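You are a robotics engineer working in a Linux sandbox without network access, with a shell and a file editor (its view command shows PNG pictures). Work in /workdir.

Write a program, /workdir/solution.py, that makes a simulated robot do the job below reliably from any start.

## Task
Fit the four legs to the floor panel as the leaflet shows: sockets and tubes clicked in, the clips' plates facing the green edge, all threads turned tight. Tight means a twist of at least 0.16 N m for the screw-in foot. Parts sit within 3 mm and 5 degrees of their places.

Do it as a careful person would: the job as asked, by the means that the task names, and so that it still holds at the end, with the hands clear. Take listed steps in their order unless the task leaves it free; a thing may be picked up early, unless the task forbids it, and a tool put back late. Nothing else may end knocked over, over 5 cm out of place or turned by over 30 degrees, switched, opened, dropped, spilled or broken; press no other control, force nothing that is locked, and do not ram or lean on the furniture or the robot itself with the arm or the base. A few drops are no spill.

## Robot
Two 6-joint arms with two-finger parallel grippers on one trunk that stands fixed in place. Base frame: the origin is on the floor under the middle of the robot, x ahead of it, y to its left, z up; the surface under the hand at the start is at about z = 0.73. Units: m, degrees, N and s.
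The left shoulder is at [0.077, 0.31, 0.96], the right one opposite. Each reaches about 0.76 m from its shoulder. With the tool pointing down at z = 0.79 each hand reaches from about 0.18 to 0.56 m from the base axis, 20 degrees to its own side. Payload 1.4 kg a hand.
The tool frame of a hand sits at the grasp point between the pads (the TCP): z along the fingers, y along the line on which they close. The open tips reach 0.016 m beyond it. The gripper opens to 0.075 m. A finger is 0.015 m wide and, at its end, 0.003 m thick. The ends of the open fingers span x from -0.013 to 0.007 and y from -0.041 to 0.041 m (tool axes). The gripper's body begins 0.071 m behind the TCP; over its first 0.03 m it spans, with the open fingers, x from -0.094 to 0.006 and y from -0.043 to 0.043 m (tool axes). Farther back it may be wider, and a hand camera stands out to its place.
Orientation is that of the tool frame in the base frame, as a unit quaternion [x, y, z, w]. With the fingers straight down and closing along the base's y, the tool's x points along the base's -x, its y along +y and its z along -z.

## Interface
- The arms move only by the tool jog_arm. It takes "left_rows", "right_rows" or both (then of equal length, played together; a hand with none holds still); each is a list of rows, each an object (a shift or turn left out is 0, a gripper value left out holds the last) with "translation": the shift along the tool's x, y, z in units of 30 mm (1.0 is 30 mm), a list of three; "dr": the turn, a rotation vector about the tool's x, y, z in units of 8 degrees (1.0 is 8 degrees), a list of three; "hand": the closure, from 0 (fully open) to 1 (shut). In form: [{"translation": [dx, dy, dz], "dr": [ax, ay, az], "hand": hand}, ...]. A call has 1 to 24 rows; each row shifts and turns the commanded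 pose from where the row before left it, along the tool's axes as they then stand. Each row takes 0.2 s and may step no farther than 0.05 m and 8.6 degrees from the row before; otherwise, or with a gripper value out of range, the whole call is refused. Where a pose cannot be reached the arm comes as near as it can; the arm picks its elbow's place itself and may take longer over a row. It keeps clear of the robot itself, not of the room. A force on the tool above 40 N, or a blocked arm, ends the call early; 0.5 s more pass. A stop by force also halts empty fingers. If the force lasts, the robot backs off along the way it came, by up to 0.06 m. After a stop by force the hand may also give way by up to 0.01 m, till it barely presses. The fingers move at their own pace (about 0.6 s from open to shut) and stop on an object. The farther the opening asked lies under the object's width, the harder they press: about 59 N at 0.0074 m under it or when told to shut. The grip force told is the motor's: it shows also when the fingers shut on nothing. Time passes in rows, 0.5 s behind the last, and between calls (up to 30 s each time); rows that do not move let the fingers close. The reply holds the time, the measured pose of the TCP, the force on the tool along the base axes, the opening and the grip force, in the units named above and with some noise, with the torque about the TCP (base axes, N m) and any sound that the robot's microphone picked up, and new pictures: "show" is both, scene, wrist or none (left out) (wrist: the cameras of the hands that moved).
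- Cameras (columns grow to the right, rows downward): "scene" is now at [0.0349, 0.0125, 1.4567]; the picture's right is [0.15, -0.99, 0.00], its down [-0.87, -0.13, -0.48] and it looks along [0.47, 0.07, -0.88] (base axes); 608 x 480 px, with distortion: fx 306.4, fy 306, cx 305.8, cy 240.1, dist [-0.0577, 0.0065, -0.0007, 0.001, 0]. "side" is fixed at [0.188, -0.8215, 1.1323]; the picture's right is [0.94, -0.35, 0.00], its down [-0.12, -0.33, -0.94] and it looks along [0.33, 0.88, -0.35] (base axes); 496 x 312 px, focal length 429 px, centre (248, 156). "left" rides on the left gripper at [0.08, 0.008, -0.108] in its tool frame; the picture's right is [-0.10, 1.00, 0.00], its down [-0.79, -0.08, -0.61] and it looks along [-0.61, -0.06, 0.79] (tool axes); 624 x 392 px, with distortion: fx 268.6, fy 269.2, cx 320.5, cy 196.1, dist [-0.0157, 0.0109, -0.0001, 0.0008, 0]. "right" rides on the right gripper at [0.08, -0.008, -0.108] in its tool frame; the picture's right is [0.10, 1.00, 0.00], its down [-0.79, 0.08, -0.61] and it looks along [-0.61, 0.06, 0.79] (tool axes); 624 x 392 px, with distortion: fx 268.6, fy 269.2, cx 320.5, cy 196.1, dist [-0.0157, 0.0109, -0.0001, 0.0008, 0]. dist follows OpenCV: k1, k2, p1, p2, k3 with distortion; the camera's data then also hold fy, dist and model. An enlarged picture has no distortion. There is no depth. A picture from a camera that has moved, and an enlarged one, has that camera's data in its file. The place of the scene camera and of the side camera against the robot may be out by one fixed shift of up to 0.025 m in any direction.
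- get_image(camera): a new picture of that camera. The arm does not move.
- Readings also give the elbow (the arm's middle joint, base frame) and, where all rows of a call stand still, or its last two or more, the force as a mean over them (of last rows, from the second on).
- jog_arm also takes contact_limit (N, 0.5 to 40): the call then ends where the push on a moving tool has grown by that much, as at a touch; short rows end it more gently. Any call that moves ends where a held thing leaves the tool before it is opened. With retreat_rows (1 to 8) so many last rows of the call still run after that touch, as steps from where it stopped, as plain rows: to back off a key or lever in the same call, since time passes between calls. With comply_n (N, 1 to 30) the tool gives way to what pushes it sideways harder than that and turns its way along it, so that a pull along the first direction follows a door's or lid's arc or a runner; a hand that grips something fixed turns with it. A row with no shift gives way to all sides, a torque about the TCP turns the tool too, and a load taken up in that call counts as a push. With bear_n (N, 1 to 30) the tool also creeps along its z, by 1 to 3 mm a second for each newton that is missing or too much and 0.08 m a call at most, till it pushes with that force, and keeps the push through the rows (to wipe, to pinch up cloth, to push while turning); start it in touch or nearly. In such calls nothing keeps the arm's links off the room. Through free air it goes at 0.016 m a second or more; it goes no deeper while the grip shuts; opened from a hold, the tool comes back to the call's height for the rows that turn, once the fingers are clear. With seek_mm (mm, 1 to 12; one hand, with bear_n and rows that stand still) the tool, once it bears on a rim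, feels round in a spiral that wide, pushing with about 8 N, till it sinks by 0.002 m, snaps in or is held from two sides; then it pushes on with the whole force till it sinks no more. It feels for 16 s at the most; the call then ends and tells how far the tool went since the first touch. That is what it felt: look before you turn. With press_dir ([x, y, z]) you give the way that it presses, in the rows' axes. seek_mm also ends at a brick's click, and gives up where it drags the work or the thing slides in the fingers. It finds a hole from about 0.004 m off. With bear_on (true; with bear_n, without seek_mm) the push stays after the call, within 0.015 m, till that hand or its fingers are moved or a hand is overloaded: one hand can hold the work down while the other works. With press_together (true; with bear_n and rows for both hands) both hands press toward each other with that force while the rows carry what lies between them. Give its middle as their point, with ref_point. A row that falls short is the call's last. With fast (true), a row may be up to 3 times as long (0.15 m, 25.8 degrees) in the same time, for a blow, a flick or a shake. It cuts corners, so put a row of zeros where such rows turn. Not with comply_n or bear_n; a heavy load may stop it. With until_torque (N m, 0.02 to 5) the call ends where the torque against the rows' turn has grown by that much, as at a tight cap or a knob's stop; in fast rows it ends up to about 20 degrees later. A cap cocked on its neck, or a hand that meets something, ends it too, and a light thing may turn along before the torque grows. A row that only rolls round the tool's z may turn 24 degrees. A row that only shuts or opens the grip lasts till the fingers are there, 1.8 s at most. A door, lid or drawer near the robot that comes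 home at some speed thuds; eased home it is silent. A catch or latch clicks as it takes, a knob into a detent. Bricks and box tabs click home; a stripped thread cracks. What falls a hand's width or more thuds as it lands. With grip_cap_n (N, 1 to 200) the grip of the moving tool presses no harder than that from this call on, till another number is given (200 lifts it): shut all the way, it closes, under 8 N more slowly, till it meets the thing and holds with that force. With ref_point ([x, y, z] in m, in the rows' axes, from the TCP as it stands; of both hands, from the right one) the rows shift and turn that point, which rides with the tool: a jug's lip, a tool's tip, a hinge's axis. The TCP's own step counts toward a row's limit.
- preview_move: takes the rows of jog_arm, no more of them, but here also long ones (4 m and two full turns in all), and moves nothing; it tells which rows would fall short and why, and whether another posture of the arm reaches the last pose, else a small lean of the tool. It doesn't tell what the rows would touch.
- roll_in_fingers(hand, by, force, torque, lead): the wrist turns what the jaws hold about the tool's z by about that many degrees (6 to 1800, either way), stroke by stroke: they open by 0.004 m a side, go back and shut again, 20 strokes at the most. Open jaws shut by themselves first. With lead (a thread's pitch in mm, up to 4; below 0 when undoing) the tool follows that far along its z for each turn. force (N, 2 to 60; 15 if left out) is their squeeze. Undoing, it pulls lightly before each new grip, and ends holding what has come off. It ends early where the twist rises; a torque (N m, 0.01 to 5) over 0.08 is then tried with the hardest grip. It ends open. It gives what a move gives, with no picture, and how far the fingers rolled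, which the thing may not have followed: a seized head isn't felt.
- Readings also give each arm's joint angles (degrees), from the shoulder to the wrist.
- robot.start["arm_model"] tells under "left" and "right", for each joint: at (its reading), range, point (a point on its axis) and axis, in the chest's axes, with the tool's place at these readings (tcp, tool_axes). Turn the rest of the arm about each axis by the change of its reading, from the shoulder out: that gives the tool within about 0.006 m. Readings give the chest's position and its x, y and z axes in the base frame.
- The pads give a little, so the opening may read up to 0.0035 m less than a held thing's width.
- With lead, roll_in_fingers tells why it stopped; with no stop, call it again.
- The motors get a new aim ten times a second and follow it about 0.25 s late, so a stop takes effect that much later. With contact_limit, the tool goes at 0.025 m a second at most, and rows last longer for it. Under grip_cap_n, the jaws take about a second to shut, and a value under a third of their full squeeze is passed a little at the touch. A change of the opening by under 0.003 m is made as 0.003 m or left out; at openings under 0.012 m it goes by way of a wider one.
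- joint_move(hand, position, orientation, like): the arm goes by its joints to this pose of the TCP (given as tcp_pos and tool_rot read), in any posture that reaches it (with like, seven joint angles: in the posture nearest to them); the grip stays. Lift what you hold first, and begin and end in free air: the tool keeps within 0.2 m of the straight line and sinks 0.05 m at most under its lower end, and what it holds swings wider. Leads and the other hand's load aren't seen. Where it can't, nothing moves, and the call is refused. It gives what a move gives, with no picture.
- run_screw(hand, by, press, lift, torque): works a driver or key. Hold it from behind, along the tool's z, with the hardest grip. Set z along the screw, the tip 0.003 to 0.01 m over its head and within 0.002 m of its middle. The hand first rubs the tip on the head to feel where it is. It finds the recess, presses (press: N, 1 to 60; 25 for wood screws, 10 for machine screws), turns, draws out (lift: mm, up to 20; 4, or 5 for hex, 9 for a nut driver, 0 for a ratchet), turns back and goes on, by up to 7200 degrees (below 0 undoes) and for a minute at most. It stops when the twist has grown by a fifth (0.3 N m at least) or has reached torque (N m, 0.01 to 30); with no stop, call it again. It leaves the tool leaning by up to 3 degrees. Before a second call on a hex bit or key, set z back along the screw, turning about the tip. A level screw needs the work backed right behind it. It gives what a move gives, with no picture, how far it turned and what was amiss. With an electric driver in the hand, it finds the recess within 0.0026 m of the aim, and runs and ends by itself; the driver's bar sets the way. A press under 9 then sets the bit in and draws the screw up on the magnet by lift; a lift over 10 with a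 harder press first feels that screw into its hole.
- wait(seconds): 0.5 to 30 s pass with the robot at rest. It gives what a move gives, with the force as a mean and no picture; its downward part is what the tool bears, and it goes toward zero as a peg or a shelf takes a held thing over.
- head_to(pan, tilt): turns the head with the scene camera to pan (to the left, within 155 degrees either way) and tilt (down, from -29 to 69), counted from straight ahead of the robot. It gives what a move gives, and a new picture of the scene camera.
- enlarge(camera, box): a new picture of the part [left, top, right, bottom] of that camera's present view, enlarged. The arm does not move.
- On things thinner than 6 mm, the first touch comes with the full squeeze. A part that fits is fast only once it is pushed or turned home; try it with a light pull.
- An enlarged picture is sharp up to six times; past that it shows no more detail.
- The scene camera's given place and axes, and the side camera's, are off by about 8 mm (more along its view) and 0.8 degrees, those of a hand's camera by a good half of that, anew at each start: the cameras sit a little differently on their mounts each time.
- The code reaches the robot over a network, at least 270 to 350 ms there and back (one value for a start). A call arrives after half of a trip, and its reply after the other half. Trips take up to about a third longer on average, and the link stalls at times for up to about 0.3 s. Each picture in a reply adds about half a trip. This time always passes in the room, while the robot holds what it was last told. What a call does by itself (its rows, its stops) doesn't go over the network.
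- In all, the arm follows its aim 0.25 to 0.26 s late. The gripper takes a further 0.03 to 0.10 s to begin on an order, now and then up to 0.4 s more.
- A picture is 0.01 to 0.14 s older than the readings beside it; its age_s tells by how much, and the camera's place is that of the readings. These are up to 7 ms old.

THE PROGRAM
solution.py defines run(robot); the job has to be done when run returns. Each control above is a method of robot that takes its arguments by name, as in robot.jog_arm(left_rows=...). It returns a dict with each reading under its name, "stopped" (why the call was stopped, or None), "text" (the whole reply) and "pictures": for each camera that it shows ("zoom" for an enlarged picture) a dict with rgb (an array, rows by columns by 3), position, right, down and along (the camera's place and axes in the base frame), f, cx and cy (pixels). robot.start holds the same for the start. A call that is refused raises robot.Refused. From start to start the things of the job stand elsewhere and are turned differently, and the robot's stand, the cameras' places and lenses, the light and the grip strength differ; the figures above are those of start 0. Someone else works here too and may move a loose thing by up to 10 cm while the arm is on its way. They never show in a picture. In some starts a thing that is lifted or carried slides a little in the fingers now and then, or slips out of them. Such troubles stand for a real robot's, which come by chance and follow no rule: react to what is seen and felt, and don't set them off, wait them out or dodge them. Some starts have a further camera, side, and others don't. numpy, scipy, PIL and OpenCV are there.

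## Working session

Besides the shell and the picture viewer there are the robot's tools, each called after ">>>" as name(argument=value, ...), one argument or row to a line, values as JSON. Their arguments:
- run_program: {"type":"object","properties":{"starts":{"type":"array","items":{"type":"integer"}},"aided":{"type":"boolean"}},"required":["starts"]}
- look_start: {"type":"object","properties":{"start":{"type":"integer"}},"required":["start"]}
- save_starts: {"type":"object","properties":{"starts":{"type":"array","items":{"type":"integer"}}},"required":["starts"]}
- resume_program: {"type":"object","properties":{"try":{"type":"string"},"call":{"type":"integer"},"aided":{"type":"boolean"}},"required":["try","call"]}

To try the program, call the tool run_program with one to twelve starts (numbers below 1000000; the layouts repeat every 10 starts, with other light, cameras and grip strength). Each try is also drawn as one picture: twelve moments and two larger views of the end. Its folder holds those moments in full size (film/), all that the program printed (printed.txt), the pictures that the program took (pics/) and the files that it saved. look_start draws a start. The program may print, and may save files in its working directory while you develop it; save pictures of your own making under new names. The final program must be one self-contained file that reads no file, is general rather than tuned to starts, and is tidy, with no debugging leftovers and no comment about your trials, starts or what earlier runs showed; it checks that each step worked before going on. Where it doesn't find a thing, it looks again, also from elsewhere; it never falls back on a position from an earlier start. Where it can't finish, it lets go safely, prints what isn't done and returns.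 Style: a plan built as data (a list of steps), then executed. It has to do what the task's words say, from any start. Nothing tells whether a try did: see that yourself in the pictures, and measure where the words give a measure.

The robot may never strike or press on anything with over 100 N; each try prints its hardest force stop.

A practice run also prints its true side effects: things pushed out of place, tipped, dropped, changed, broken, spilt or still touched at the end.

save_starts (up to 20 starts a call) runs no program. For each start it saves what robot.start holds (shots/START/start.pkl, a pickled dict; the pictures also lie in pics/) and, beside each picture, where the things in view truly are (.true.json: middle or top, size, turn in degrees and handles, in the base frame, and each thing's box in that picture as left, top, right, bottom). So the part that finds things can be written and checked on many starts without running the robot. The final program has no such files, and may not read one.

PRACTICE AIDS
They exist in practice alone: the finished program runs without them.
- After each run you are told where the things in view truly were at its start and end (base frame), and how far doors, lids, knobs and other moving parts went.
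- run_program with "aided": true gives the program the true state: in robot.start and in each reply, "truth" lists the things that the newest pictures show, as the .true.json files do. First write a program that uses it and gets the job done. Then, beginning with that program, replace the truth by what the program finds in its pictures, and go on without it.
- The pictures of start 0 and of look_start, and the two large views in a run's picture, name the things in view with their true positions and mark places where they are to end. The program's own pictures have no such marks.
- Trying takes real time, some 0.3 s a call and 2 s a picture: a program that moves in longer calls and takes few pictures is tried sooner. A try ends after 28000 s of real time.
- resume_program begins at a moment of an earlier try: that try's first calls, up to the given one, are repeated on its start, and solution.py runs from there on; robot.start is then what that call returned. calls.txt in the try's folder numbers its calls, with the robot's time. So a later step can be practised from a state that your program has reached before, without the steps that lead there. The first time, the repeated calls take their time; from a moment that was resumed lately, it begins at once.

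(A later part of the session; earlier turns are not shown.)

>>> run_program(
  starts=[4010,4121,4232,4343,4454,4565,4676,4787,4898,4909],
)

```text
start 4010: the program ran to its end; ended at 1727 s after 836 calls; force stops 0; side effects: none; picture: runs/033_start4010/film.png
truly, at the start (base frame, m): plinth clip middle [0.548, 0.524, 0.748], turned -30.0 degrees; plinth clip middle [0.54, 0.411, 0.748], turned 80.0 degrees; leg socket middle [0.313, 0.47, 0.758], turned 45.0 degrees; leg tube middle [0.311, -0.254, 0.755], turned 58.0 degrees; screw-in foot middle [0.607, -0.288, 0.758], turned 6.0 degrees; leg socket middle [0.443, 0.547, 0.757], turned 16.0 degrees; leg tube middle [0.47, -0.361, 0.753], turned -78.0 degrees; screw-in foot middle [0.481, -0.151, 0.76], turned 19.0 degrees; leg socket middle [0.552, 0.335, 0.757], turned 29.0 degrees; leg tube middle [0.474, -0.223, 0.786], turned 79.0 degrees; screw-in foot middle [0.615, -0.158, 0.758], turned -42.0 degrees; leg socket middle [0.424, 0.312, 0.758], turned -166.0 degrees; leg tube middle [0.311, -0.006, 0.755], turned 15.0 degrees; screw-in foot middle [0.292, -0.107, 0.758], turned -24.0 degrees; leg kit board middle [0.475, 0.11, 0.747], turned -90.0 degrees; unit floor panel middle [0.476, 0.11, 0.748], turned -90.0 degrees
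truly, at the end (base frame, m): plinth clip middle [0.402, 0.014, 0.792], turned -91.0 degrees; plinth clip middle [0.405, 0.213, 0.792], turned -91.0 degrees; leg socket middle [0.412, 0.213, 0.765], turned 36.0 degrees; leg tube middle [0.409, 0.013, 0.809], turned 142.0 degrees; screw-in foot middle [0.409, 0.013, 0.854], turned 31.0 degrees; leg socket middle [0.562, 0.211, 0.765], turned -25.0 degrees; leg tube middle [0.412, 0.213, 0.809], turned -76.0 degrees; screw-in foot middle [0.562, 0.211, 0.854], turned 158.0 degrees; leg socket middle [0.409, 0.013, 0.765], turned -17.0 degrees; leg tube middle [0.559, 0.011, 0.809], turned 123.0 degrees; screw-in foot middle [0.412, 0.213, 0.854], turned -3.0 degrees; leg socket middle [0.559, 0.011, 0.765], turned 169.0 degrees; leg tube middle [0.562, 0.211, 0.809], turned -109.0 degrees; screw-in foot middle [0.559, 0.011, 0.854], turned 15.0 degrees
truly, parts that move: way bar (green end pushed in: it drives in; red: o slides from -5 (shut) to 5 (open) mm: 5 at the start, 5 to 5 on the way, 5 at the end; electric cross screwdriver shaft turns from 0 (shut) to 360 (open) degrees: -0 at the start, -0 to -0 on the way, -0 at the end
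All four legs are fitted.

start 4121: the program ran to its end; ended at 1792 s after 864 calls; force stops 0; side effects: none; picture: runs/033_start4121/film.png
truly, at the start (base frame, m): plinth clip middle [0.593, 0.348, 0.748], turned -61.0 degrees; plinth clip middle [0.528, 0.166, 0.748], turned 126.0 degrees; leg socket middle [0.509, 0.372, 0.757], turned 93.0 degrees; leg tube middle [0.39, -0.434, 0.755], turned 163.0 degrees; screw-in foot middle [0.321, -0.413, 0.758], turned 86.0 degrees; leg socket middle [0.361, 0.158, 0.758], turned -83.0 degrees; leg tube middle [0.485, -0.256, 0.755], turned 168.0 degrees; screw-in foot middle [0.432, -0.334, 0.758], turned -159.0 degrees; leg socket middle [0.298, 0.312, 0.757], turned 123.0 degrees; leg tube middle [0.581, -0.481, 0.755], turned 85.0 degrees; screw-in foot middle [0.463, -0.473, 0.759], turned -44.0 degrees; leg socket middle [0.344, 0.393, 0.757], turned -177.0 degrees; leg tube middle [0.643, -0.368, 0.755], turned 43.0 degrees; screw-in foot middle [0.633, -0.277, 0.758], turned 147.0 degrees; leg kit board middle [0.475, -0.04, 0.747], turned -90.0 degrees; unit floor panel middle [0.476, -0.04, 0.748], turned -90.0 degrees
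truly, at the end (base frame, m): plinth clip middle [0.403, -0.14, 0.792], turned -89.0 degrees; plinth clip middle [0.403, 0.06, 0.792], turned -90.0 degrees; leg socket middle [0.561, 0.059, 0.765], turned 58.0 degrees; leg tube middle [0.56, -0.141, 0.809], turned -88.0 degrees; screw-in foot middle [0.41, -0.14, 0.854], turned 135.0 degrees; leg socket middle [0.56, -0.141, 0.765], turned -43.0 degrees; leg tube middle [0.561, 0.059, 0.809], turned -170.0 degrees; screw-in foot middle [0.411, 0.06, 0.854], turned -110.0 degrees; leg socket middle [0.411, 0.06, 0.765], turned 84.0 degrees; leg tube middle [0.41, -0.14, 0.809], turned -59.0 degrees; screw-in foot middle [0.56, -0.141, 0.854], turned 44.0 degrees; leg socket middle [0.41, -0.14, 0.765], turned 89.0 degrees; leg tube middle [0.411, 0.06, 0.809], turned -169.0 degrees; screw-in foot middle [0.561, 0.059, 0.854], turned 177.0 degrees
truly, parts that move: way bar (green end pushed in: it drives in; red: o slides from -5 (shut) to 5 (open) mm: 5 at the start, 5 to 5 on the way, 5 at the end; electric cross screwdriver shaft turns from 0 (shut) to 360 (open) degrees: -0 at the start, -0 to -0 on the way, -0 at the end
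All four legs are fitted.

start 4232: the program ran to its end; ended at 2021 s after 934 calls; force stops 0; side effects: none; picture: runs/033_start4232/film.png
truly, at the start (base frame, m): plinth clip middle [0.636, 0.397, 0.748], turned -3.0 degrees; plinth clip middle [0.707, 0.329, 0.748], turned -3.0 degrees; leg socket middle [0.499, 0.461, 0.758], turned 10.0 degrees; leg tube middle [0.359, 0.122, 0.755], turned 16.0 degrees; screw-in foot middle [0.344, -0.122, 0.758], turned -130.0 degrees; leg socket middle [0.426, 0.249, 0.758], turned -1.0 degrees; leg tube middle [0.661, -0.291, 0.755], turned 2.0 degrees; screw-in foot middle [0.494, -0.411, 0.749], turned 35.0 degrees; leg socket middle [0.345, 0.416, 0.757], turned -127.0 degrees; leg tube middle [0.381, -0.301, 0.755], turned 94.0 degrees; screw-in foot middle [0.617, -0.356, 0.762], turned -72.0 degrees; leg socket middle [0.528, 0.252, 0.758], turned 107.0 degrees; leg tube middle [0.397, -0.349, 0.755], turned 88.0 degrees; screw-in foot middle [0.53, -0.172, 0.76], turned 162.0 degrees; leg kit board middle [0.525, 0.06, 0.747], turned -90.0 degrees; unit floor panel middle [0.526, 0.06, 0.748], turned -90.0 degrees
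truly, at the end (base frame, m): plinth clip middle [0.453, -0.038, 0.792], turned -91.0 degrees; plinth clip middle [0.454, 0.161, 0.792], turned -90.0 degrees; leg socket middle [0.46, -0.039, 0.765], turned -65.0 degrees; leg tube middle [0.612, 0.16, 0.809], turned -132.0 degrees; screw-in foot middle [0.612, 0.16, 0.854], turned -86.0 degrees; leg socket middle [0.61, -0.04, 0.765], turned -19.0 degrees; leg tube middle [0.462, 0.161, 0.809], turned 154.0 degrees; screw-in foot middle [0.46, -0.039, 0.854], turned 78.0 degrees; leg socket middle [0.462, 0.161, 0.765], turned -167.0 degrees; leg tube middle [0.61, -0.04, 0.809], turned 137.0 degrees; screw-in foot middle [0.61, -0.04, 0.854], turned -31.0 degrees; leg socket middle [0.612, 0.16, 0.765], turned 154.0 degrees; leg tube middle [0.46, -0.039, 0.809], turned 149.0 degrees; screw-in foot middle [0.462, 0.161, 0.854], turned -180.0 degrees
truly, parts that move: way bar (green end pushed in: it drives in; red: o slides from -5 (shut) to 5 (open) mm: 5 at the start, 5 to 5 on the way, 5 at the end
While trying to click in the tube of leg 1: the right arm stopped: stopped in row 4 (right hand): the held thing left the tool; the commanded pose is now the measured one.
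All four legs are fitted.

start 4343: the program ran to its end; ended at 1968 s after 995 calls; force stops 0; side effects: none; picture: runs/033_start4343/film.png
truly, at the start (base frame, m): plinth clip middle [0.577, 0.494, 0.748], turned 9.0 degrees; plinth clip middle [0.39, 0.533, 0.748], turned 134.0 degrees; leg socket middle [0.334, 0.458, 0.758], turned -2.0 degrees; leg tube middle [0.299, -0.101, 0.755], turned -32.0 degrees; screw-in foot middle [0.621, -0.29, 0.758], turned 72.0 degrees; leg socket middle [0.38, 0.36, 0.76], turned -90.0 degrees; leg tube middle [0.4, -0.336, 0.755], turned 49.0 degrees; screw-in foot middle [0.47, -0.105, 0.758], turned -43.0 degrees; leg socket middle [0.47, 0.45, 0.76], turned -90.0 degrees; leg tube middle [0.295, 0.039, 0.755], turned -54.0 degrees; screw-in foot middle [0.402, -0.274, 0.758], turned -170.0 degrees; leg socket middle [0.462, 0.307, 0.758], turned -69.0 degrees; leg tube middle [0.594, -0.158, 0.755], turned 154.0 degrees; screw-in foot middle [0.322, -0.269, 0.758], turned 93.0 degrees; leg kit board middle [0.475, 0.11, 0.747], turned -90.0 degrees; unit floor panel middle [0.476, 0.11, 0.748], turned -90.0 degrees
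truly, at the end (base frame, m): plinth clip middle [0.403, 0.001, 0.792], turned 8.0 degrees; plinth clip middle [0.401, 0.205, 0.792], turned -81.0 degrees; leg socket middle [0.408, 0.207, 0.765], turned -50.0 degrees; leg tube middle [0.403, 0.007, 0.809], turned 143.0 degrees; screw-in foot middle [0.408, 0.207, 0.854], turned 127.0 degrees; leg socket middle [0.558, 0.203, 0.765], turned -112.0 degrees; leg tube middle [0.553, 0.003, 0.809], turned 140.0 degrees; screw-in foot middle [0.553, 0.003, 0.854], turned -59.0 degrees; leg socket middle [0.403, 0.007, 0.765], turned -151.0 degrees; leg tube middle [0.558, 0.203, 0.809], turned -124.0 degrees; screw-in foot middle [0.403, 0.007, 0.854], turned -142.0 degrees; leg socket middle [0.553, 0.003, 0.765], turned -47.0 degrees; leg tube middle [0.408, 0.207, 0.809], turned 166.0 degrees; screw-in foot middle [0.558, 0.203, 0.854], turned 147.0 degrees
truly, parts that move: way bar (green end pushed in: it drives in; red: o slides from -5 (shut) to 5 (open) mm: 5 at the start, 5 to 5 on the way, 5 at the end
While trying to slide a clip onto leg 3, its plate toward the green edge: the clip on leg 3 does not face the green edge.
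While trying to slide a clip onto leg 3, its plate toward the green edge: the clip on leg 3 does not face the green edge.
While trying to slide a clip onto leg 3, its plate toward the green edge: the hand has no room for that grasp.
While trying to slide a clip onto leg 3, its plate toward the green edge: the hand has no room for that grasp.
While trying to slide a clip onto leg 3, its plate toward the green edge: the hand has no room for that grasp.
While trying to slide a clip onto leg 3, its plate toward the green edge: the hand has no room for that grasp.
While trying to slide a clip onto leg 3, its plate toward the green edge: the hand has no room for that grasp.
Not done: slide a clip onto leg 3, its plate toward the green edge; slide a clip onto leg 4, its plate toward the green edge; park the hands and inspect the work.

start 4454: the program ran to its end; ended at 1737 s after 834 calls; force stops 0; side effects: none; picture: runs/033_start4454/film.png
truly, at the start (base frame, m): plinth clip middle [0.579, 0.376, 0.748], turned -3.0 degrees; plinth clip middle [0.609, 0.092, 0.748], turned -115.0 degrees; leg socket middle [0.28, 0.289, 0.758], turned 148.0 degrees; leg tube middle [0.439, -0.163, 0.786], turned -69.0 degrees; screw-in foot middle [0.564, -0.216, 0.758], turned 175.0 degrees; leg socket middle [0.504, 0.279, 0.757], turned -49.0 degrees; leg tube middle [0.439, -0.229, 0.755], turned -177.0 degrees; screw-in foot middle [0.301, -0.326, 0.758], turned -169.0 degrees; leg socket middle [0.386, 0.253, 0.758], turned -159.0 degrees; leg tube middle [0.541, -0.152, 0.755], turned 160.0 degrees; screw-in foot middle [0.244, -0.101, 0.758], turned -155.0 degrees; leg socket middle [0.386, 0.496, 0.757], turned -66.0 degrees; leg tube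 middle [0.604, -0.025, 0.755], turned -155.0 degrees; screw-in foot middle [0.49, -0.447, 0.749], turned 24.0 degrees; unit floor panel middle [0.426, 0.06, 0.748], turned -90.0 degrees; leg kit board middle [0.425, 0.06, 0.747], turned -90.0 degrees
truly, at the end (base frame, m): plinth clip middle [0.35, -0.04, 0.792], turned -90.0 degrees; plinth clip middle [0.353, 0.159, 0.792], turned -91.0 degrees; leg socket middle [0.36, 0.159, 0.765], turned 100.0 degrees; leg tube middle [0.507, -0.043, 0.809], turned -65.0 degrees; screw-in foot middle [0.507, -0.043, 0.854], turned -166.0 degrees; leg socket middle [0.357, -0.041, 0.765], turned -105.0 degrees; leg tube middle [0.36, 0.159, 0.809], turned -144.0 degrees; screw-in foot middle [0.357, -0.041, 0.854], turned -135.0 degrees; leg socket middle [0.507, -0.043, 0.765], turned -124.0 degrees; leg tube middle [0.357, -0.041, 0.809], turned -47.0 degrees; screw-in foot middle [0.51, 0.157, 0.854], turned -66.0 degrees; leg socket middle [0.51, 0.157, 0.765], turned -116.0 degrees; leg tube middle [0.51, 0.157, 0.809], turned -156.0 degrees; screw-in foot middle [0.36, 0.159, 0.854], turned 1.0 degrees
truly, parts that move: way bar (green end pushed in: it drives in; red: o slides from -5 (shut) to 5 (open) mm: 5 at the start, 5 to 5 on the way, 5 at the end; electric cross screwdriver shaft turns from 0 (shut) to 360 (open) degrees: -0 at the start, -0 to -0 on the way, -0 at the end
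All four legs are fitted.

start 4565: the program ran to its end; ended at 1744 s after 817 calls; force stops 0; side effects: none; picture: runs/033_start4565/film.png
truly, at the start (base frame, m): plinth clip middle [0.558, 0.422, 0.748], turned 162.0 degrees; plinth clip middle [0.421, 0.437, 0.748], turned -14.0 degrees; leg socket middle [0.279, 0.412, 0.758], turned -158.0 degrees; leg tube middle [0.239, -0.27, 0.755], turned -15.0 degrees; screw-in foot middle [0.598, -0.291, 0.758], turned 82.0 degrees; leg socket middle [0.542, 0.232, 0.757], turned 115.0 degrees; leg tube middle [0.447, -0.441, 0.755], turned 54.0 degrees; screw-in foot middle [0.351, -0.348, 0.757], turned 26.0 degrees; leg socket middle [0.251, 0.292, 0.757], turned -128.0 degrees; leg tube middle [0.559, -0.416, 0.755], turned 56.0 degrees; screw-in foot middle [0.263, -0.346, 0.758], turned -158.0 degrees; leg socket middle [0.466, 0.213, 0.758], turned 179.0 degrees; leg tube middle [0.438, -0.205, 0.755], turned -173.0 degrees; screw-in foot middle [0.38, -0.442, 0.758], turned -14.0 degrees; electric cross screwdriver middle [0.679, -0.218, 0.889], turned -90.0 degrees; cross screwdriver middle [0.68, -0.301, 0.831], turned -90.0 degrees
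truly, at the end (base frame, m): plinth clip middle [0.356, 0.111, 0.792], turned -91.0 degrees; plinth clip middle [0.353, -0.09, 0.792], turned -91.0 degrees; leg socket middle [0.36, -0.089, 0.765], turned 61.0 degrees; leg tube middle [0.513, 0.109, 0.809], turned 155.0 degrees; screw-in foot middle [0.513, 0.109, 0.854], turned 116.0 degrees; leg socket middle [0.513, 0.109, 0.765], turned 98.0 degrees; leg tube middle [0.363, 0.111, 0.809], turned 97.0 degrees; screw-in foot middle [0.363, 0.111, 0.854], turned -35.0 degrees; leg socket middle [0.363, 0.111, 0.765], turned -158.0 degrees; leg tube middle [0.36, -0.089, 0.809], turned 69.0 degrees; screw-in foot middle [0.36, -0.089, 0.854], turned -114.0 degrees; leg socket middle [0.51, -0.091, 0.765], turned 150.0 degrees; leg tube middle [0.51, -0.091, 0.809], turned -122.0 degrees; screw-in foot middle [0.51, -0.091, 0.854], turned 35.0 degrees
truly, parts that move: way bar (green end pushed in: it drives in; red: o slides from -5 (shut) to 5 (open) mm: 5 at the start, 5 to 5 on the way, 5 at the end
All four legs are fitted.

start 4676: the program ran to its end; ended at 2042 s after 940 calls; force stops 0; side effects: none; picture: runs/033_start4676/film.png
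truly, at the start (base frame, m): plinth clip middle [0.546, 0.524, 0.748], turned 63.0 degrees; plinth clip middle [0.661, 0.188, 0.748], turned -61.0 degrees; leg socket middle [0.289, 0.23, 0.757], turned -93.0 degrees; leg tube middle [0.596, -0.166, 0.755], turned -70.0 degrees; screw-in foot middle [0.305, -0.273, 0.758], turned -63.0 degrees; leg socket middle [0.296, 0.339, 0.757], turned 8.0 degrees; leg tube middle [0.381, -0.323, 0.755], turned 107.0 degrees; screw-in foot middle [0.488, -0.223, 0.757], turned -51.0 degrees; leg socket middle [0.379, 0.539, 0.757], turned -111.0 degrees; leg tube middle [0.636, -0.27, 0.755], turned -32.0 degrees; screw-in foot middle [0.576, -0.366, 0.75], turned -173.0 degrees; leg socket middle [0.63, 0.475, 0.757], turned 22.0 degrees; leg tube middle [0.299, -0.103, 0.755], turned 8.0 degrees; screw-in foot middle [0.455, -0.425, 0.749], turned 14.0 degrees; unit floor panel middle [0.476, 0.11, 0.748], turned -90.0 degrees; leg kit board middle [0.475, 0.11, 0.747], turned -90.0 degrees
truly, at the end (base frame, m): plinth clip middle [0.405, 0.211, 0.792], turned -91.0 degrees; plinth clip middle [0.402, 0.011, 0.792], turned -90.0 degrees; leg socket middle [0.563, 0.207, 0.765], turned -47.0 degrees; leg tube middle [0.408, 0.01, 0.809], turned -88.0 degrees; screw-in foot middle [0.558, 0.007, 0.854], turned -24.0 degrees; leg socket middle [0.408, 0.01, 0.765], turned -59.0 degrees; leg tube middle [0.563, 0.207, 0.809], turned -40.0 degrees; screw-in foot middle [0.408, 0.01, 0.854], turned -140.0 degrees; leg socket middle [0.558, 0.007, 0.765], turned 152.0 degrees; leg tube middle [0.413, 0.21, 0.809], turned -135.0 degrees; screw-in foot middle [0.563, 0.207, 0.854], turned -46.0 degrees; leg socket middle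 [0.413, 0.21, 0.765], turned 24.0 degrees; leg tube middle [0.558, 0.007, 0.809], turned -171.0 degrees; screw-in foot middle [0.413, 0.21, 0.854], turned 28.0 degrees
truly, parts that move: way bar (green end pushed in: it drives in; red: o slides from -5 (shut) to 5 (open) mm: 5 at the start, 5 to 5 on the way, 5 at the end; electric cross screwdriver shaft turns from 0 (shut) to 360 (open) degrees: -0 at the start, -0 to -0 on the way, -0 at the end
While trying to click in the tube of leg 2: the right arm stopped: stopped in row 5 (right hand): the held thing left the tool; the commanded pose is now the measured one.
All four legs are fitted.

start 4787: the program ran to its end; ended at 1914 s after 916 calls; force stops 0; side effects: none; picture: runs/033_start4787/film.png
truly, at the start (base frame, m): plinth clip middle [0.567, 0.32, 0.748], turned -86.0 degrees; plinth clip middle [0.658, 0.147, 0.748], turned -27.0 degrees; leg socket middle [0.317, 0.218, 0.758], turned -122.0 degrees; leg tube middle [0.634, -0.482, 0.755], turned -13.0 degrees; screw-in foot middle [0.564, -0.534, 0.758], turned 8.0 degrees; leg socket middle [0.299, 0.309, 0.757], turned 167.0 degrees; leg tube middle [0.354, -0.451, 0.755], turned -160.0 degrees; screw-in foot middle [0.31, -0.306, 0.758], turned 108.0 degrees; leg socket middle [0.548, 0.167, 0.757], turned -18.0 degrees; leg tube middle [0.428, -0.534, 0.755], turned -52.0 degrees; screw-in foot middle [0.607, -0.336, 0.758], turned -65.0 degrees; leg socket middle [0.448, 0.34, 0.757], turned -21.0 degrees; leg tube middle [0.478, -0.416, 0.786], turned 105.0 degrees; screw-in foot middle [0.308, -0.388, 0.758], turned -16.0 degrees; leg kit board middle [0.475, -0.09, 0.747], turned -90.0 degrees; unit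 floor panel middle [0.476, -0.09, 0.748], turned -90.0 degrees
truly, at the end (base frame, m): plinth clip middle [0.404, -0.191, 0.792], turned -90.0 degrees; plinth clip middle [0.404, 0.011, 0.792], turned -90.0 degrees; leg socket middle [0.411, 0.01, 0.765], turned -137.0 degrees; leg tube middle [0.411, 0.01, 0.809], turned 174.0 degrees; screw-in foot middle [0.561, 0.009, 0.854], turned 63.0 degrees; leg socket middle [0.56, -0.191, 0.765], turned 50.0 degrees; leg tube middle [0.561, 0.009, 0.809], turned -83.0 degrees; screw-in foot middle [0.41, -0.19, 0.854], turned 127.0 degrees; leg socket middle [0.41, -0.19, 0.765], turned -82.0 degrees; leg tube middle [0.41, -0.19, 0.809], turned -130.0 degrees; screw-in foot middle [0.411, 0.01, 0.854], turned -20.0 degrees; leg socket middle [0.561, 0.009, 0.765], turned -61.0 degrees; leg tube middle [0.56, -0.191, 0.809], turned 135.0 degrees; screw-in foot middle [0.56, -0.191, 0.854], turned 39.0 degrees
truly, parts that move: way bar (green end pushed in: it drives in; red: o slides from -5 (shut) to 5 (open) mm: 5 at the start, 5 to 5 on the way, 5 at the end; electric cross screwdriver shaft turns from 0 (shut) to 360 (open) degrees: -0 at the start, -0 to -0 on the way, -0 at the end
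While trying to click in the socket of leg 1: a socket is no longer where it was.
All four legs are fitted.

start 4898: the program ran to its end; ended at 1934 s after 950 calls; force stops 0; side effects: none; picture: runs/033_start4898/film.png
truly, at the start (base frame, m): plinth clip middle [0.564, 0.353, 0.748], turned -70.0 degrees; plinth clip middle [0.625, 0.219, 0.748], turned 156.0 degrees; leg socket middle [0.315, 0.279, 0.757], turned 92.0 degrees; leg tube middle [0.306, 0.017, 0.755], turned -29.0 degrees; screw-in foot middle [0.535, -0.215, 0.762], turned -90.0 degrees; leg socket middle [0.545, 0.435, 0.757], turned 106.0 degrees; leg tube middle [0.302, -0.094, 0.755], turned 150.0 degrees; screw-in foot middle [0.375, -0.384, 0.758], turned 133.0 degrees; leg socket middle [0.649, 0.341, 0.757], turned -57.0 degrees; leg tube middle [0.488, -0.3, 0.755], turned -179.0 degrees; screw-in foot middle [0.481, -0.512, 0.749], turned 105.0 degrees; leg socket middle [0.302, 0.203, 0.757], turned -87.0 degrees; leg tube middle [0.554, -0.429, 0.755], turned -78.0 degrees; screw-in foot middle [0.616, -0.289, 0.758], turned 165.0 degrees; leg kit board middle [0.475, 0.01, 0.747], turned -90.0 degrees; unit floor panel middle [0.476, 0.01, 0.748], turned -90.0 degrees
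truly, at the end (base frame, m): plinth clip middle [0.401, -0.088, 0.792], turned -91.0 degrees; plinth clip middle [0.407, 0.112, 0.792], turned -94.0 degrees; leg socket middle [0.408, -0.088, 0.765], turned 81.0 degrees; leg tube middle [0.563, 0.109, 0.809], turned -148.0 degrees; screw-in foot middle [0.408, -0.088, 0.854], turned -136.0 degrees; leg socket middle [0.563, 0.109, 0.765], turned 70.0 degrees; leg tube middle [0.558, -0.091, 0.809], turned 141.0 degrees; screw-in foot middle [0.558, -0.091, 0.854], turned 172.0 degrees; leg socket middle [0.413, 0.112, 0.765], turned -57.0 degrees; leg tube middle [0.413, 0.112, 0.809], turned -169.0 degrees; screw-in foot middle [0.413, 0.112, 0.854], turned -62.0 degrees; leg socket middle [0.558, -0.091, 0.765], turned -133.0 degrees; leg tube middle [0.408, -0.088, 0.809], turned -81.0 degrees; screw-in foot middle [0.563, 0.109, 0.854], turned -127.0 degrees
truly, parts that move: way bar (green end pushed in: it drives in; red: o slides from -5 (shut) to 5 (open) mm: 5 at the start, 5 to 5 on the way, 5 at the end; electric cross screwdriver shaft turns from 0 (shut) to 360 (open) degrees: -0 at the start, -0 to -0 on the way, -0 at the end
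All four legs are fitted.

start 4909: the program ran to its end; ended at 1832 s after 867 calls; force stops 0; side effects: none; picture: runs/033_start4909/film.png
truly, at the start (base frame, m): plinth clip middle [0.565, 0.453, 0.748], turned -68.0 degrees; plinth clip middle [0.249, 0.315, 0.748], turned 130.0 degrees; leg socket middle [0.269, 0.455, 0.758], turned -153.0 degrees; leg tube middle [0.542, -0.264, 0.755], turned 176.0 degrees; screw-in foot middle [0.277, -0.242, 0.758], turned 6.0 degrees; leg socket middle [0.572, 0.35, 0.757], turned 121.0 degrees; leg tube middle [0.505, -0.367, 0.752], turned -73.0 degrees; screw-in foot middle [0.367, -0.349, 0.758], turned -162.0 degrees; leg socket middle [0.419, 0.513, 0.757], turned -173.0 degrees; leg tube middle [0.554, -0.186, 0.755], turned -138.0 degrees; screw-in foot middle [0.598, -0.107, 0.758], turned -12.0 degrees; leg socket middle [0.473, 0.427, 0.758], turned 17.0 degrees; leg tube middle [0.238, -0.03, 0.755], turned -40.0 degrees; screw-in foot middle [0.422, -0.214, 0.758], turned -5.0 degrees; electric cross screwdriver middle [0.679, -0.118, 0.889], turned -90.0 degrees; cross screwdriver middle [0.68, -0.201, 0.831], turned -90.0 degrees
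truly, at the end (base frame, m): plinth clip middle [0.355, 0.01, 0.792], turned -86.0 degrees; plinth clip middle [0.354, 0.211, 0.792], turned -90.0 degrees; leg socket middle [0.362, 0.01, 0.765], turned -114.0 degrees; leg tube middle [0.512, 0.011, 0.809], turned 160.0 degrees; screw-in foot middle [0.511, 0.211, 0.854], turned 65.0 degrees; leg socket middle [0.361, 0.21, 0.765], turned 103.0 degrees; leg tube middle [0.511, 0.211, 0.809], turned -150.0 degrees; screw-in foot middle [0.512, 0.011, 0.854], turned -121.0 degrees; leg socket middle [0.511, 0.211, 0.765], turned 138.0 degrees; leg tube middle [0.362, 0.01, 0.809], turned -91.0 degrees; screw-in foot middle [0.361, 0.21, 0.854], turned 44.0 degrees; leg socket middle [0.512, 0.011, 0.765], turned -25.0 degrees; leg tube middle [0.361, 0.21, 0.809], turned 115.0 degrees; screw-in foot middle [0.362, 0.01, 0.854], turned -5.0 degrees
truly, parts that move: way bar (green end pushed in: it drives in; red: o slides from -5 (shut) to 5 (open) mm: 5 at the start, 5 to 5 on the way, 5 at the end; electric cross screwdriver shaft turns from 0 (shut) to 360 (open) degrees: -0 at the start, -0 to -0 on the way, -0 at the end
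All four legs are fitted.
```

```bash
cd /workdir && ls runs/033_start4343 runs/033_start4343/film && ls runs/033_start4343/pics | wc -l && cat runs/033_start4343/printed.txt && tail -130 runs/033_start4343/calls.txt | cut -c1-200
```

```text
runs/033_start4343:
calls.txt
film
film.png
pics
printed.txt
solution.py

runs/033_start4343/film:
00_0s.png
01_63s.png
02_139s.png
03_225s.png
04_439s.png
05_669s.png
06_922s.png
07_1138s.png
08_1555s.png
09_1765s.png
10_1953s.png
11_1968s.png
450
While trying to slide a clip onto leg 3, its plate toward the green edge: the clip on leg 3 does not face the green edge.
While trying to slide a clip onto leg 3, its plate toward the green edge: the clip on leg 3 does not face the green edge.
While trying to slide a clip onto leg 3, its plate toward the green edge: the hand has no room for that grasp.
While trying to slide a clip onto leg 3, its plate toward the green edge: the hand has no room for that grasp.
While trying to slide a clip onto leg 3, its plate toward the green edge: the hand has no room for that grasp.
While trying to slide a clip onto leg 3, its plate toward the green edge: the hand has no room for that grasp.
While trying to slide a clip onto leg 3, its plate toward the green edge: the hand has no room for that grasp.
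Not done: slide a clip onto leg 3, its plate toward the green edge; slide a clip onto leg 4, its plate toward the green edge; park the hands and inspect the work.
866 1769.1 s enlarge
867 1769.5 s enlarge
868 1770.0 s enlarge
869 1779.8 s jog_arm
870 1785.4 s jog_arm
871 1786.0 s enlarge
872 1787.7 s jog_arm
873 1789.1 s jog_arm
874 1791.2 s jog_arm
875 1792.8 s jog_arm
876 1794.2 s jog_arm
877 1795.8 s jog_arm
878 1798.2 s jog_arm
879 1799.8 s jog_arm
880 1800.4 s enlarge
881 1802.2 s jog_arm
882 1803.6 s jog_arm
883 1805.6 s jog_arm
884 1807.0 s jog_arm
885 1808.6 s jog_arm
886 1810.0 s jog_arm
887 1811.6 s jog_arm
888 1814.0 s jog_arm
889 1815.7 s jog_arm
890 1816.2 s enlarge
891 1818.0 s jog_arm
892 1819.4 s jog_arm
893 1821.4 s jog_arm
894 1822.8 s jog_arm
895 1824.5 s jog_arm
896 1825.8 s jog_arm
897 1827.5 s jog_arm
898 1829.7 s jog_arm
899 1831.5 s jog_arm
900 1832.0 s enlarge
901 1833.8 s jog_arm
902 1835.2 s jog_arm
903 1836.6 s jog_arm
904 1838.7 s jog_arm
905 1840.1 s jog_arm
906 1841.7 s jog_arm
907 1843.1 s jog_arm
908 1844.7 s jog_arm
909 1847.1 s jog_arm
910 1848.5 s jog_arm
911 1851.3 s jog_arm
912 1856.6 s jog_arm
913 1861.9 s jog_arm
914 1862.9 s joint_move
915 1864.2 s head_to
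916 1864.7 s enlarge
917 1865.1 s enlarge
918 1865.6 s enlarge
919 1866.0 s enlarge
920 1866.5 s enlarge
921 1866.9 s enlarge
922 1867.4 s enlarge
923 1867.8 s enlarge
924 1868.3 s enlarge
925 1868.7 s enlarge
926 1879.0 s jog_arm
927 1884.6 s jog_arm
928 1885.2 s enlarge
929 1887.0 s jog_arm
930 1888.4 s jog_arm
931 1890.4 s jog_arm
932 1891.8 s jog_arm
933 1893.2 s jog_arm
934 1894.6 s jog_arm
935 1896.0 s jog_arm
936 1897.6 s jog_arm
937 1900.1 s jog_arm
938 1901.7 s jog_arm
939 1902.2 s enlarge
940 1904.0 s jog_arm
941 1906.0 s jog_arm
942 1907.7 s jog_arm
943 1909.1 s jog_arm
944 1910.5 s jog_arm
945 1912.1 s jog_arm
946 1914.5 s jog_arm
947 1915.9 s jog_arm
948 1918.8 s jog_arm
949 1924.3 s jog_arm
950 1929.5 s jog_arm
951 1930.5 s joint_move
952 1931.8 s head_to
953 1932.3 s enlarge
954 1932.7 s enlarge
955 1933.2 s enlarge
956 1933.6 s enlarge
957 1934.1 s enlarge
958 1934.5 s enlarge
959 1935.0 s enlarge
960 1935.4 s enlarge
961 1935.9 s enlarge
962 1936.3 s enlarge
963 1942.3 s head_to
964 1942.8 s enlarge
965 1943.3 s enlarge
966 1943.7 s enlarge
967 1944.2 s enlarge
968 1944.6 s enlarge
969 1945.1 s enlarge
970 1945.5 s enlarge
971 1946.0 s enlarge
972 1946.5 s enlarge
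973 1946.9 s enlarge
974 1953.0 s head_to
975 1953.4 s enlarge
976 1953.9 s enlarge
977 1954.3 s enlarge
978 1954.8 s enlarge
979 1955.3 s enlarge
980 1955.7 s enlarge
981 1956.2 s enlarge
982 1956.6 s enlarge
983 1957.1 s enlarge
984 1957.5 s enlarge
985 1962.7 s head_to
986 1963.2 s enlarge
987 1963.6 s enlarge
988 1964.0 s enlarge
989 1964.5 s enlarge
990 1965.0 s enlarge
991 1965.4 s enlarge
992 1965.8 s enlarge
993 1966.3 s enlarge
994 1966.8 s enlarge
995 1967.2 s enlarge
```

View /workdir/runs/033_start4343/film.png

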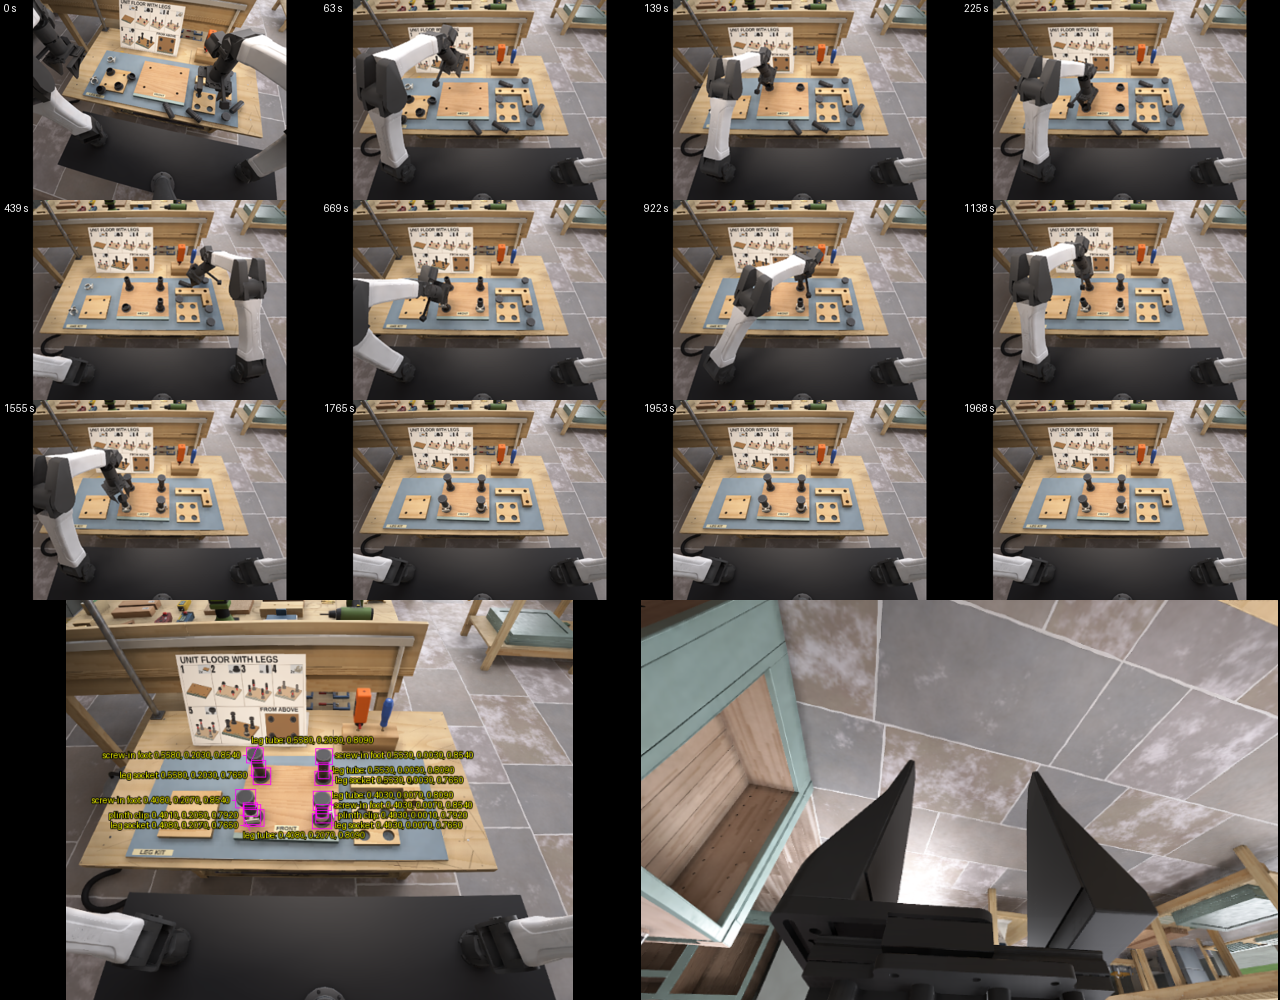

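```bash
cd /workdir && cat src/h_work.py
```

```text
# --------------------------------------------------------------------------------------
# Handling the parts
# --------------------------------------------------------------------------------------

SECOND_TRIES = np.array([(0, 0), (0, 0), (1.5, 0), (-1.5, 0), (0, 1.5), (0, -1.5),       # offsets at a hole
                         (2.2, 2.2), (-2.2, -2.2), (2.2, -2.2), (-2.2, 2.2)]) * MM
FIRMEST_PUSH = 37.0                                 # N
FREE_TURN = THREAD_TURN - 130 * DEG                 # so far a foot is turned in long strokes
MOST_ADRIFT = 45                                    # calls after which an arm is parked to make its aim exact again
TIGHT = 0.55                                        # N m: well over what is asked, well under what turns the panel


def stand_off(cell, arm, part, tool, opening):
    """Brings the open hand before a part and looks at it. Returns whether the part is where it was thought to be."""
    if arm.adrift > MOST_ADRIFT:
        cell.park(arm)
    cell.travel_to(arm, tool @ shift(0, 0, -STAND_OFF), opening=min(opening, OPEN), show=True)
    cell.fix(arm, part.leg)
    before = part.pose
    if cell.sight(arm, part):
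        return True
    if part.leg is not None and (part.pose is before or part.kind == "foot"):
        raise Trouble(f"the {part.kind} is not on leg {part.leg + 1} as it should be")
    if part.pose is before:
        cell.bench.parts.remove(part)
        cell.search(cell.wrist_view(arm))
        if cell.bench.missing(part.kind) > 0:
            raise Trouble(f"a {part.kind} is no longer where it was")
    return False


def reach_in(arm, tool, opening):
    """Brings the open fingers round a part. Where they catch on something, they go back and try again."""
    arm.opening = min(opening, OPEN)
    for _ in range(3):
        arm.glide(tool @ shift(0, 0, -0.03))
        arm.settle(tool @ shift(0, 0, -0.03), within=1.2 * MM)
        arm.glide(tool, 0.008)
        if arm.settle(tool, tries=1) < 4.5 * MM:
            return
    raise Trouble(f"the {arm.side} hand does not get where it should")


def check_width(arm, part, grasp):
    if abs(arm.width - grasp.width) > 3.2 * MM:
        raise Trouble(f"the fingers have not shut on the {part.kind} as they should")


def take(cell, arm, part, grasp):
    """Grips a part, and lifts it if it is loose. Returns False, with nothing touched, if the plan no longer fits."""
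    bench, loose = cell.bench, part.leg is None
    options = Options(bench, part.kind, part.pose, [grasp], [arm], part, seated=not loose, step=5)
    hold = inverse(part.pose) @ options.best()[2]

    def entry():
        costs, chosen = weigh_entries(bench, arm, (part.pose @ hold)[None], grasp.width, part, options.lift, 2 * MM)
        room, offset, _ = ENTRIES[chosen[0]]
        return part.pose @ hold @ offset, grasp.width + 2 * room, np.isfinite(costs[0])

    if not stand_off(cell, arm, part, *entry()[:2]):
        return False
    tool, opening, clear = entry()
    if not clear:
        return False
    reach_in(arm, tool, opening)
    left_over = mismatch(inverse(hold), inverse(arm.tool) @ part.pose, PAD)
    arm.grasp(0)
    check_width(arm, part, grasp)
    arm.held, arm.grip = part, turned_about(inverse(hold), PAD, left_over * [1, 0, 1, 0, 1, 0])
    if loose:
        part.state = "held"
        arm.rise(options.lift, rest=0)
    return True


def let_go(cell, arm):
    """Opens the fingers and draws them back."""
    part = arm.held
    arm.relax()
    room = ENTRIES[weigh_entries(cell.bench, arm, arm.tool[None], arm.width, part, 0.0, 2 * MM)[1][0]][0]
    if part.leg is None:
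        part.pose, part.state = arm.tool @ arm.grip, "loose"
    arm.held = None
    arm.grasp(min(arm.width + 2 * room + MM, OPEN))
    arm.draw_back(STAND_OFF, rest=0)


def hover(cell, arm, place, height, leg=None):
    """Carries the held part to a height over its place and looks. Returns how the part is spun about its axis there."""
    kind = arm.held.kind
    for _ in range(3):
        grasp = Grasp(inverse(arm.grip), arm.width)
        tool = Options(cell.bench, kind, place, [grasp], [arm], seated=leg is not None, step=5).best()[2]
        spin = inverse(place) @ tool @ arm.grip
        cell.travel_to(arm, shift(0, 0, height) @ tool, show=True)
        slid = cell.look_in_hand(arm)
        cell.fix(arm, leg)
        if slid < 0.008:
            break
    return spin


def set_down(cell, arm, place):
    """Sets the held part down on a flat top."""
    part, spin = arm.held, hover(cell, arm, place, 0.025)
    tool = place @ spin @ inverse(arm.grip)
    arm.glide(shift(0, 0, 0.006) @ tool, 0.008)
    arm.settle(shift(0, 0, 0.006) @ tool)
    arm.bear(shift(0, 0, -0.001) @ tool, apply(arm.grip, part.shape.middle), 1.0)
    let_go(cell, arm)
    part.pose = shift(*(part.middle - apply(place, part.shape.middle))[:2]) @ place @ spin
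    part.shifted, part.hemmed = True, False


def insert(cell, arm, leg):
    """Puts the held part on its leg, as far as it slides in freely, and keeps hold of it."""
    bench, part = cell.bench, arm.held
    seat = SEATS[part.kind]
    arm.clicked = False
    for offset in SECOND_TRIES:
        spin = hover(cell, arm, bench.seat(part.kind, leg), seat.depth + HOVER, leg)

        def tool(height):
            return shift(*offset, height) @ bench.seat(part.kind, leg) @ spin @ inverse(arm.grip)

        arm.glide(tool(seat.depth + 0.006), 0.008, rest=0)
        arm.settle(tool(seat.depth - MM), apply(arm.grip, EZ * seat.tip), 0.8 * MM, above=0.006, tries=4)
        cell.look_in_hand(arm)
        cell.fix(arm, leg)
        tip = apply(arm.grip, EZ * seat.tip)
        arm.settle(tool(seat.depth - MM), tip, 0.6 * MM, above=0.006, tries=5)
        arm.lower(tip, seat.height + seat.tip + seat.depth - 0.004)
        first = min(seat.depth, 0.022)
        arm.bear(tool(seat.depth - first), tip, 4.0)
        if apply(arm.tool, tip)[2] - seat.tip - seat.height < seat.depth - 0.65 * first:
            if first < seat.depth:
                arm.bear(tool(0), tip, 2.0)
            if apply(arm.tool, tip)[2] - seat.tip - seat.height < 0.008:
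                part.pose, part.state, part.leg = bench.seat(part.kind, leg) @ spin, "placed", leg
                return
        arm.bear(tool(seat.depth + 0.015), tip, 0.0)
    raise Trouble(f"the {part.kind} does not go onto leg {leg + 1}")


def carry_out(cell, move, leg):
    if take(cell, move.arm, move.part, move.grasp):
        if move.place is None:
            insert(cell, move.arm, leg)
        else:
            set_down(cell, move.arm, move.place)


def bring(cell, kind, leg, dither):
    """Sees to it that a part of this kind is on the leg. Returns it, and the arm that still holds it, if any."""
    for count in range(8):
        part = cell.bench.on_leg(kind, leg)
        if part:
            return part, next((arm for arm in cell.arms.values() if arm.held is part), None)
        cell.sweep(kind)
        carry_out(cell, plan_next(cell, kind, leg, dither + max(0, count - 2)), leg)
    raise Trouble(f"no {kind} has got to leg {leg + 1}")


def take_on_leg(cell, part, dither):
    """Grips a part that is on its leg, with the arm and grasp that suit best for bringing it home."""
    bench, grasps = cell.bench, PLATE_PINCHES if part.kind == "clip" else GRASPS[part.kind]
    for _ in range(3):
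        now, home = (Options(bench, part.kind, place, grasps, list(cell.arms.values()), part, seated=True)
                     for place in (part.pose, bench.seat(part.kind, part.leg)))
        arm, grasp, _ = now.best((cell.random.uniform(0, dither, now.cost.shape) + 8 * np.isinf(home.cost))[..., None])
        if take(cell, arm, part, grasp):
            return arm
    raise Trouble(f"no hand has room to grip the {part.kind} on leg {part.leg + 1}")


# --------------------------------------------------------------------------------------
# The steps of the leaflet
# --------------------------------------------------------------------------------------

def press_home(arm):
    """Pushes the held part down in short pushes, each harder than the last, till it clicks."""
    part = arm.held
    tip = apply(arm.grip, EZ * SEATS[part.kind].tip)
    give = abs(arm.bearing(tip) / STIFFNESS).max()
    steady, firmest = min(12.0, 7 * DEG / give), min(FIRMEST_PUSH, MOST_DEFLECTION / give)
    try:
        arm.push(tip, np.linspace(4, steady, 4))
        for force in np.linspace(steady, firmest, int((firmest - steady) / 3) + 2)[1:]:
            if not arm.clicked:
                with contextlib.suppress(Blocked):
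                    arm.push(tip, [force, force, steady, steady])
    except Hemmed as trouble:
        print(f"While pressing a {part.kind} home: {trouble}.")
    finally:
        if arm.clicked:
            part.state = "fitted"
    arm.push(tip, np.linspace(steady * arm.load.any(), 0, 3))


def set_straight(cell, arm):
    """Rights the held part where it leans in its seat, since it would wedge under a push, and lets it down."""
    part, now = arm.held, arm.tool @ arm.grip
    if angle(now[:3, 2], EZ) > 2 * DEG:
        seat = cell.bench.seat(part.kind, part.leg)
        part.pose = pose(swing(now[:3, 2], EZ) @ now[:3, :3], seat[:3, 3])
        tool = part.pose @ inverse(arm.grip)
        arm.glide(shift(0, 0, now[2, 3] - seat[2, 3]) @ tool, 0.003)
        arm.bear(tool, apply(arm.grip, EZ * SEATS[part.kind].tip), 4.0)


def click_in(cell, kind, leg, dither):
    part, arm = bring(cell, kind, leg, dither)
    if arm:
        if arm.clicked or firmest_push(arm.side, arm.q) > 20:
            press_home(arm)
        let_go(cell, arm)
    if part.state != "fitted":
        arm = take_on_leg(cell, part, dither)
        arm.clicked = False
        set_straight(cell, arm)
        press_home(arm)
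        let_go(cell, arm)
    if part.state != "fitted":
        raise Trouble(f"the {kind} on leg {leg + 1} has not clicked")
    part.pose = cell.bench.seat(kind, leg)


def slide_on(cell, kind, leg, dither):
    """Slides a clip down its tube and turns its plate toward the green edge."""
    bench = cell.bench
    clip, arm = bring(cell, kind, leg, dither)
    if arm:
        let_go(cell, arm)
        cell.fix(arm, leg)
        if not cell.sight(arm, clip):
            raise Trouble(f"the clip is not on leg {leg + 1} as it should be")
    for _ in range(4):
        if bench.looks_home(clip, 2.5 * DEG):
            clip.state = "fitted"
            return
        arm = take_on_leg(cell, clip, dither)
        turn_clip(cell, arm)
        let_go(cell, arm)
    raise Trouble(f"the clip on leg {leg + 1} does not face the green edge")


def turn_clip(cell, arm):
    """Turns a clip, held by its plate, about its tube toward the green edge, as far as the hand can go."""
    bench, clip = cell.bench, arm.held
    clip.pose = arm.tool @ arm.grip
    askew = bench.askew(clip)
    turns = np.linspace(askew, 0, int(abs(askew) / (4 * DEG)) + 2)[1:]
    poses = bench.seat("clip", clip.leg) @ pose(rot(turns[:, None] * EZ))
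    way_out = np.array([shift(0, 0, -back) for back in (0, 0.012, 0.03, STAND_OFF)])
    q, room = arm.model.joints(poses @ inverse(arm.grip) @ way_out[:, None])
    gap = bench.gap(*arm.balls(q, arm.width + 0.008, loaded=False), [clip]).min(0)
    count = int(np.append((room[0] > 2 * DEG) & (room[1] > 0) & (gap > 2 * MM), False).argmin())
    if count:
        arm.follow(q[0, :count])
        clip.pose = poses[count - 1]


def screw_in(cell, kind, leg, dither):
    """Turns a foot into its tube, stroke by stroke; long strokes at first, then short steps till the twist is felt."""
    bench = cell.bench
    foot, arm = bring(cell, kind, leg, dither)
    if arm:
        let_go(cell, arm)
    arm, grasp, first, last = plan_strokes(cell, foot, dither)
    opening = grasp.width + 0.014

    def tool(spin, turned):
        sunk = THREAD_PITCH * min(turned, THREAD_TURN) / (2 * np.pi)
        return bench.seat(kind, leg) @ pose(rot(EZ * spin), -EZ * sunk) @ grasp.tool

    def arc(start, end, screwing):
        spins = np.linspace(start, end, int(abs(end - start) / (7.5 * DEG)) + 2)[1:]
        return arm.model.joints(np.array([tool(spin, foot.turned + screwing * (start - spin)) for spin in spins]))[0]

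    spin = (first + last) / 2
    stand_off(cell, arm, foot, tool(spin, foot.turned), opening)
    seen = (SEATS[kind].height - foot.pose[2, 3]) / THREAD_PITCH * 2 * np.pi
    foot.turned = np.clip(foot.turned, seen - 240 * DEG, max(seen, 0) + 240 * DEG)
    reach_in(arm, tool(spin, foot.turned), opening)
    arm.held, twist, stopped_at = foot, 0.0, -np.inf
    while foot.turned < THREAD_TURN + 540 * DEG:
        arm.grasp(0, 25 if foot.turned < FREE_TURN - (first - last) else 40)
        check_width(arm, foot, grasp)
        while spin > last + DEG and twist < TIGHT:
            step = min(spin - last, 3 * DEG if twist > 0.15 else np.clip(FREE_TURN - foot.turned, 10 * DEG, 60 * DEG))
            arm.follow(arc(spin, spin - step, True))
            spin, foot.turned = spin - step, foot.turned + step
            twist = arm.twist()
        if twist >= TIGHT:
            if foot.turned - stopped_at < 20 * DEG:     # it has stopped at the same place with a fresh grip
                foot.pose, foot.state = tool(0, THREAD_TURN) @ inverse(grasp.tool), "fitted"
                let_go(cell, arm)
                return
            twist, stopped_at = TIGHT / 2, foot.turned
            arm.relax()
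        arm.grasp(opening)
        arm.follow(arc(spin, first, False))
        spin = first
    raise Trouble(f"the foot on leg {leg + 1} does not get tight")
```

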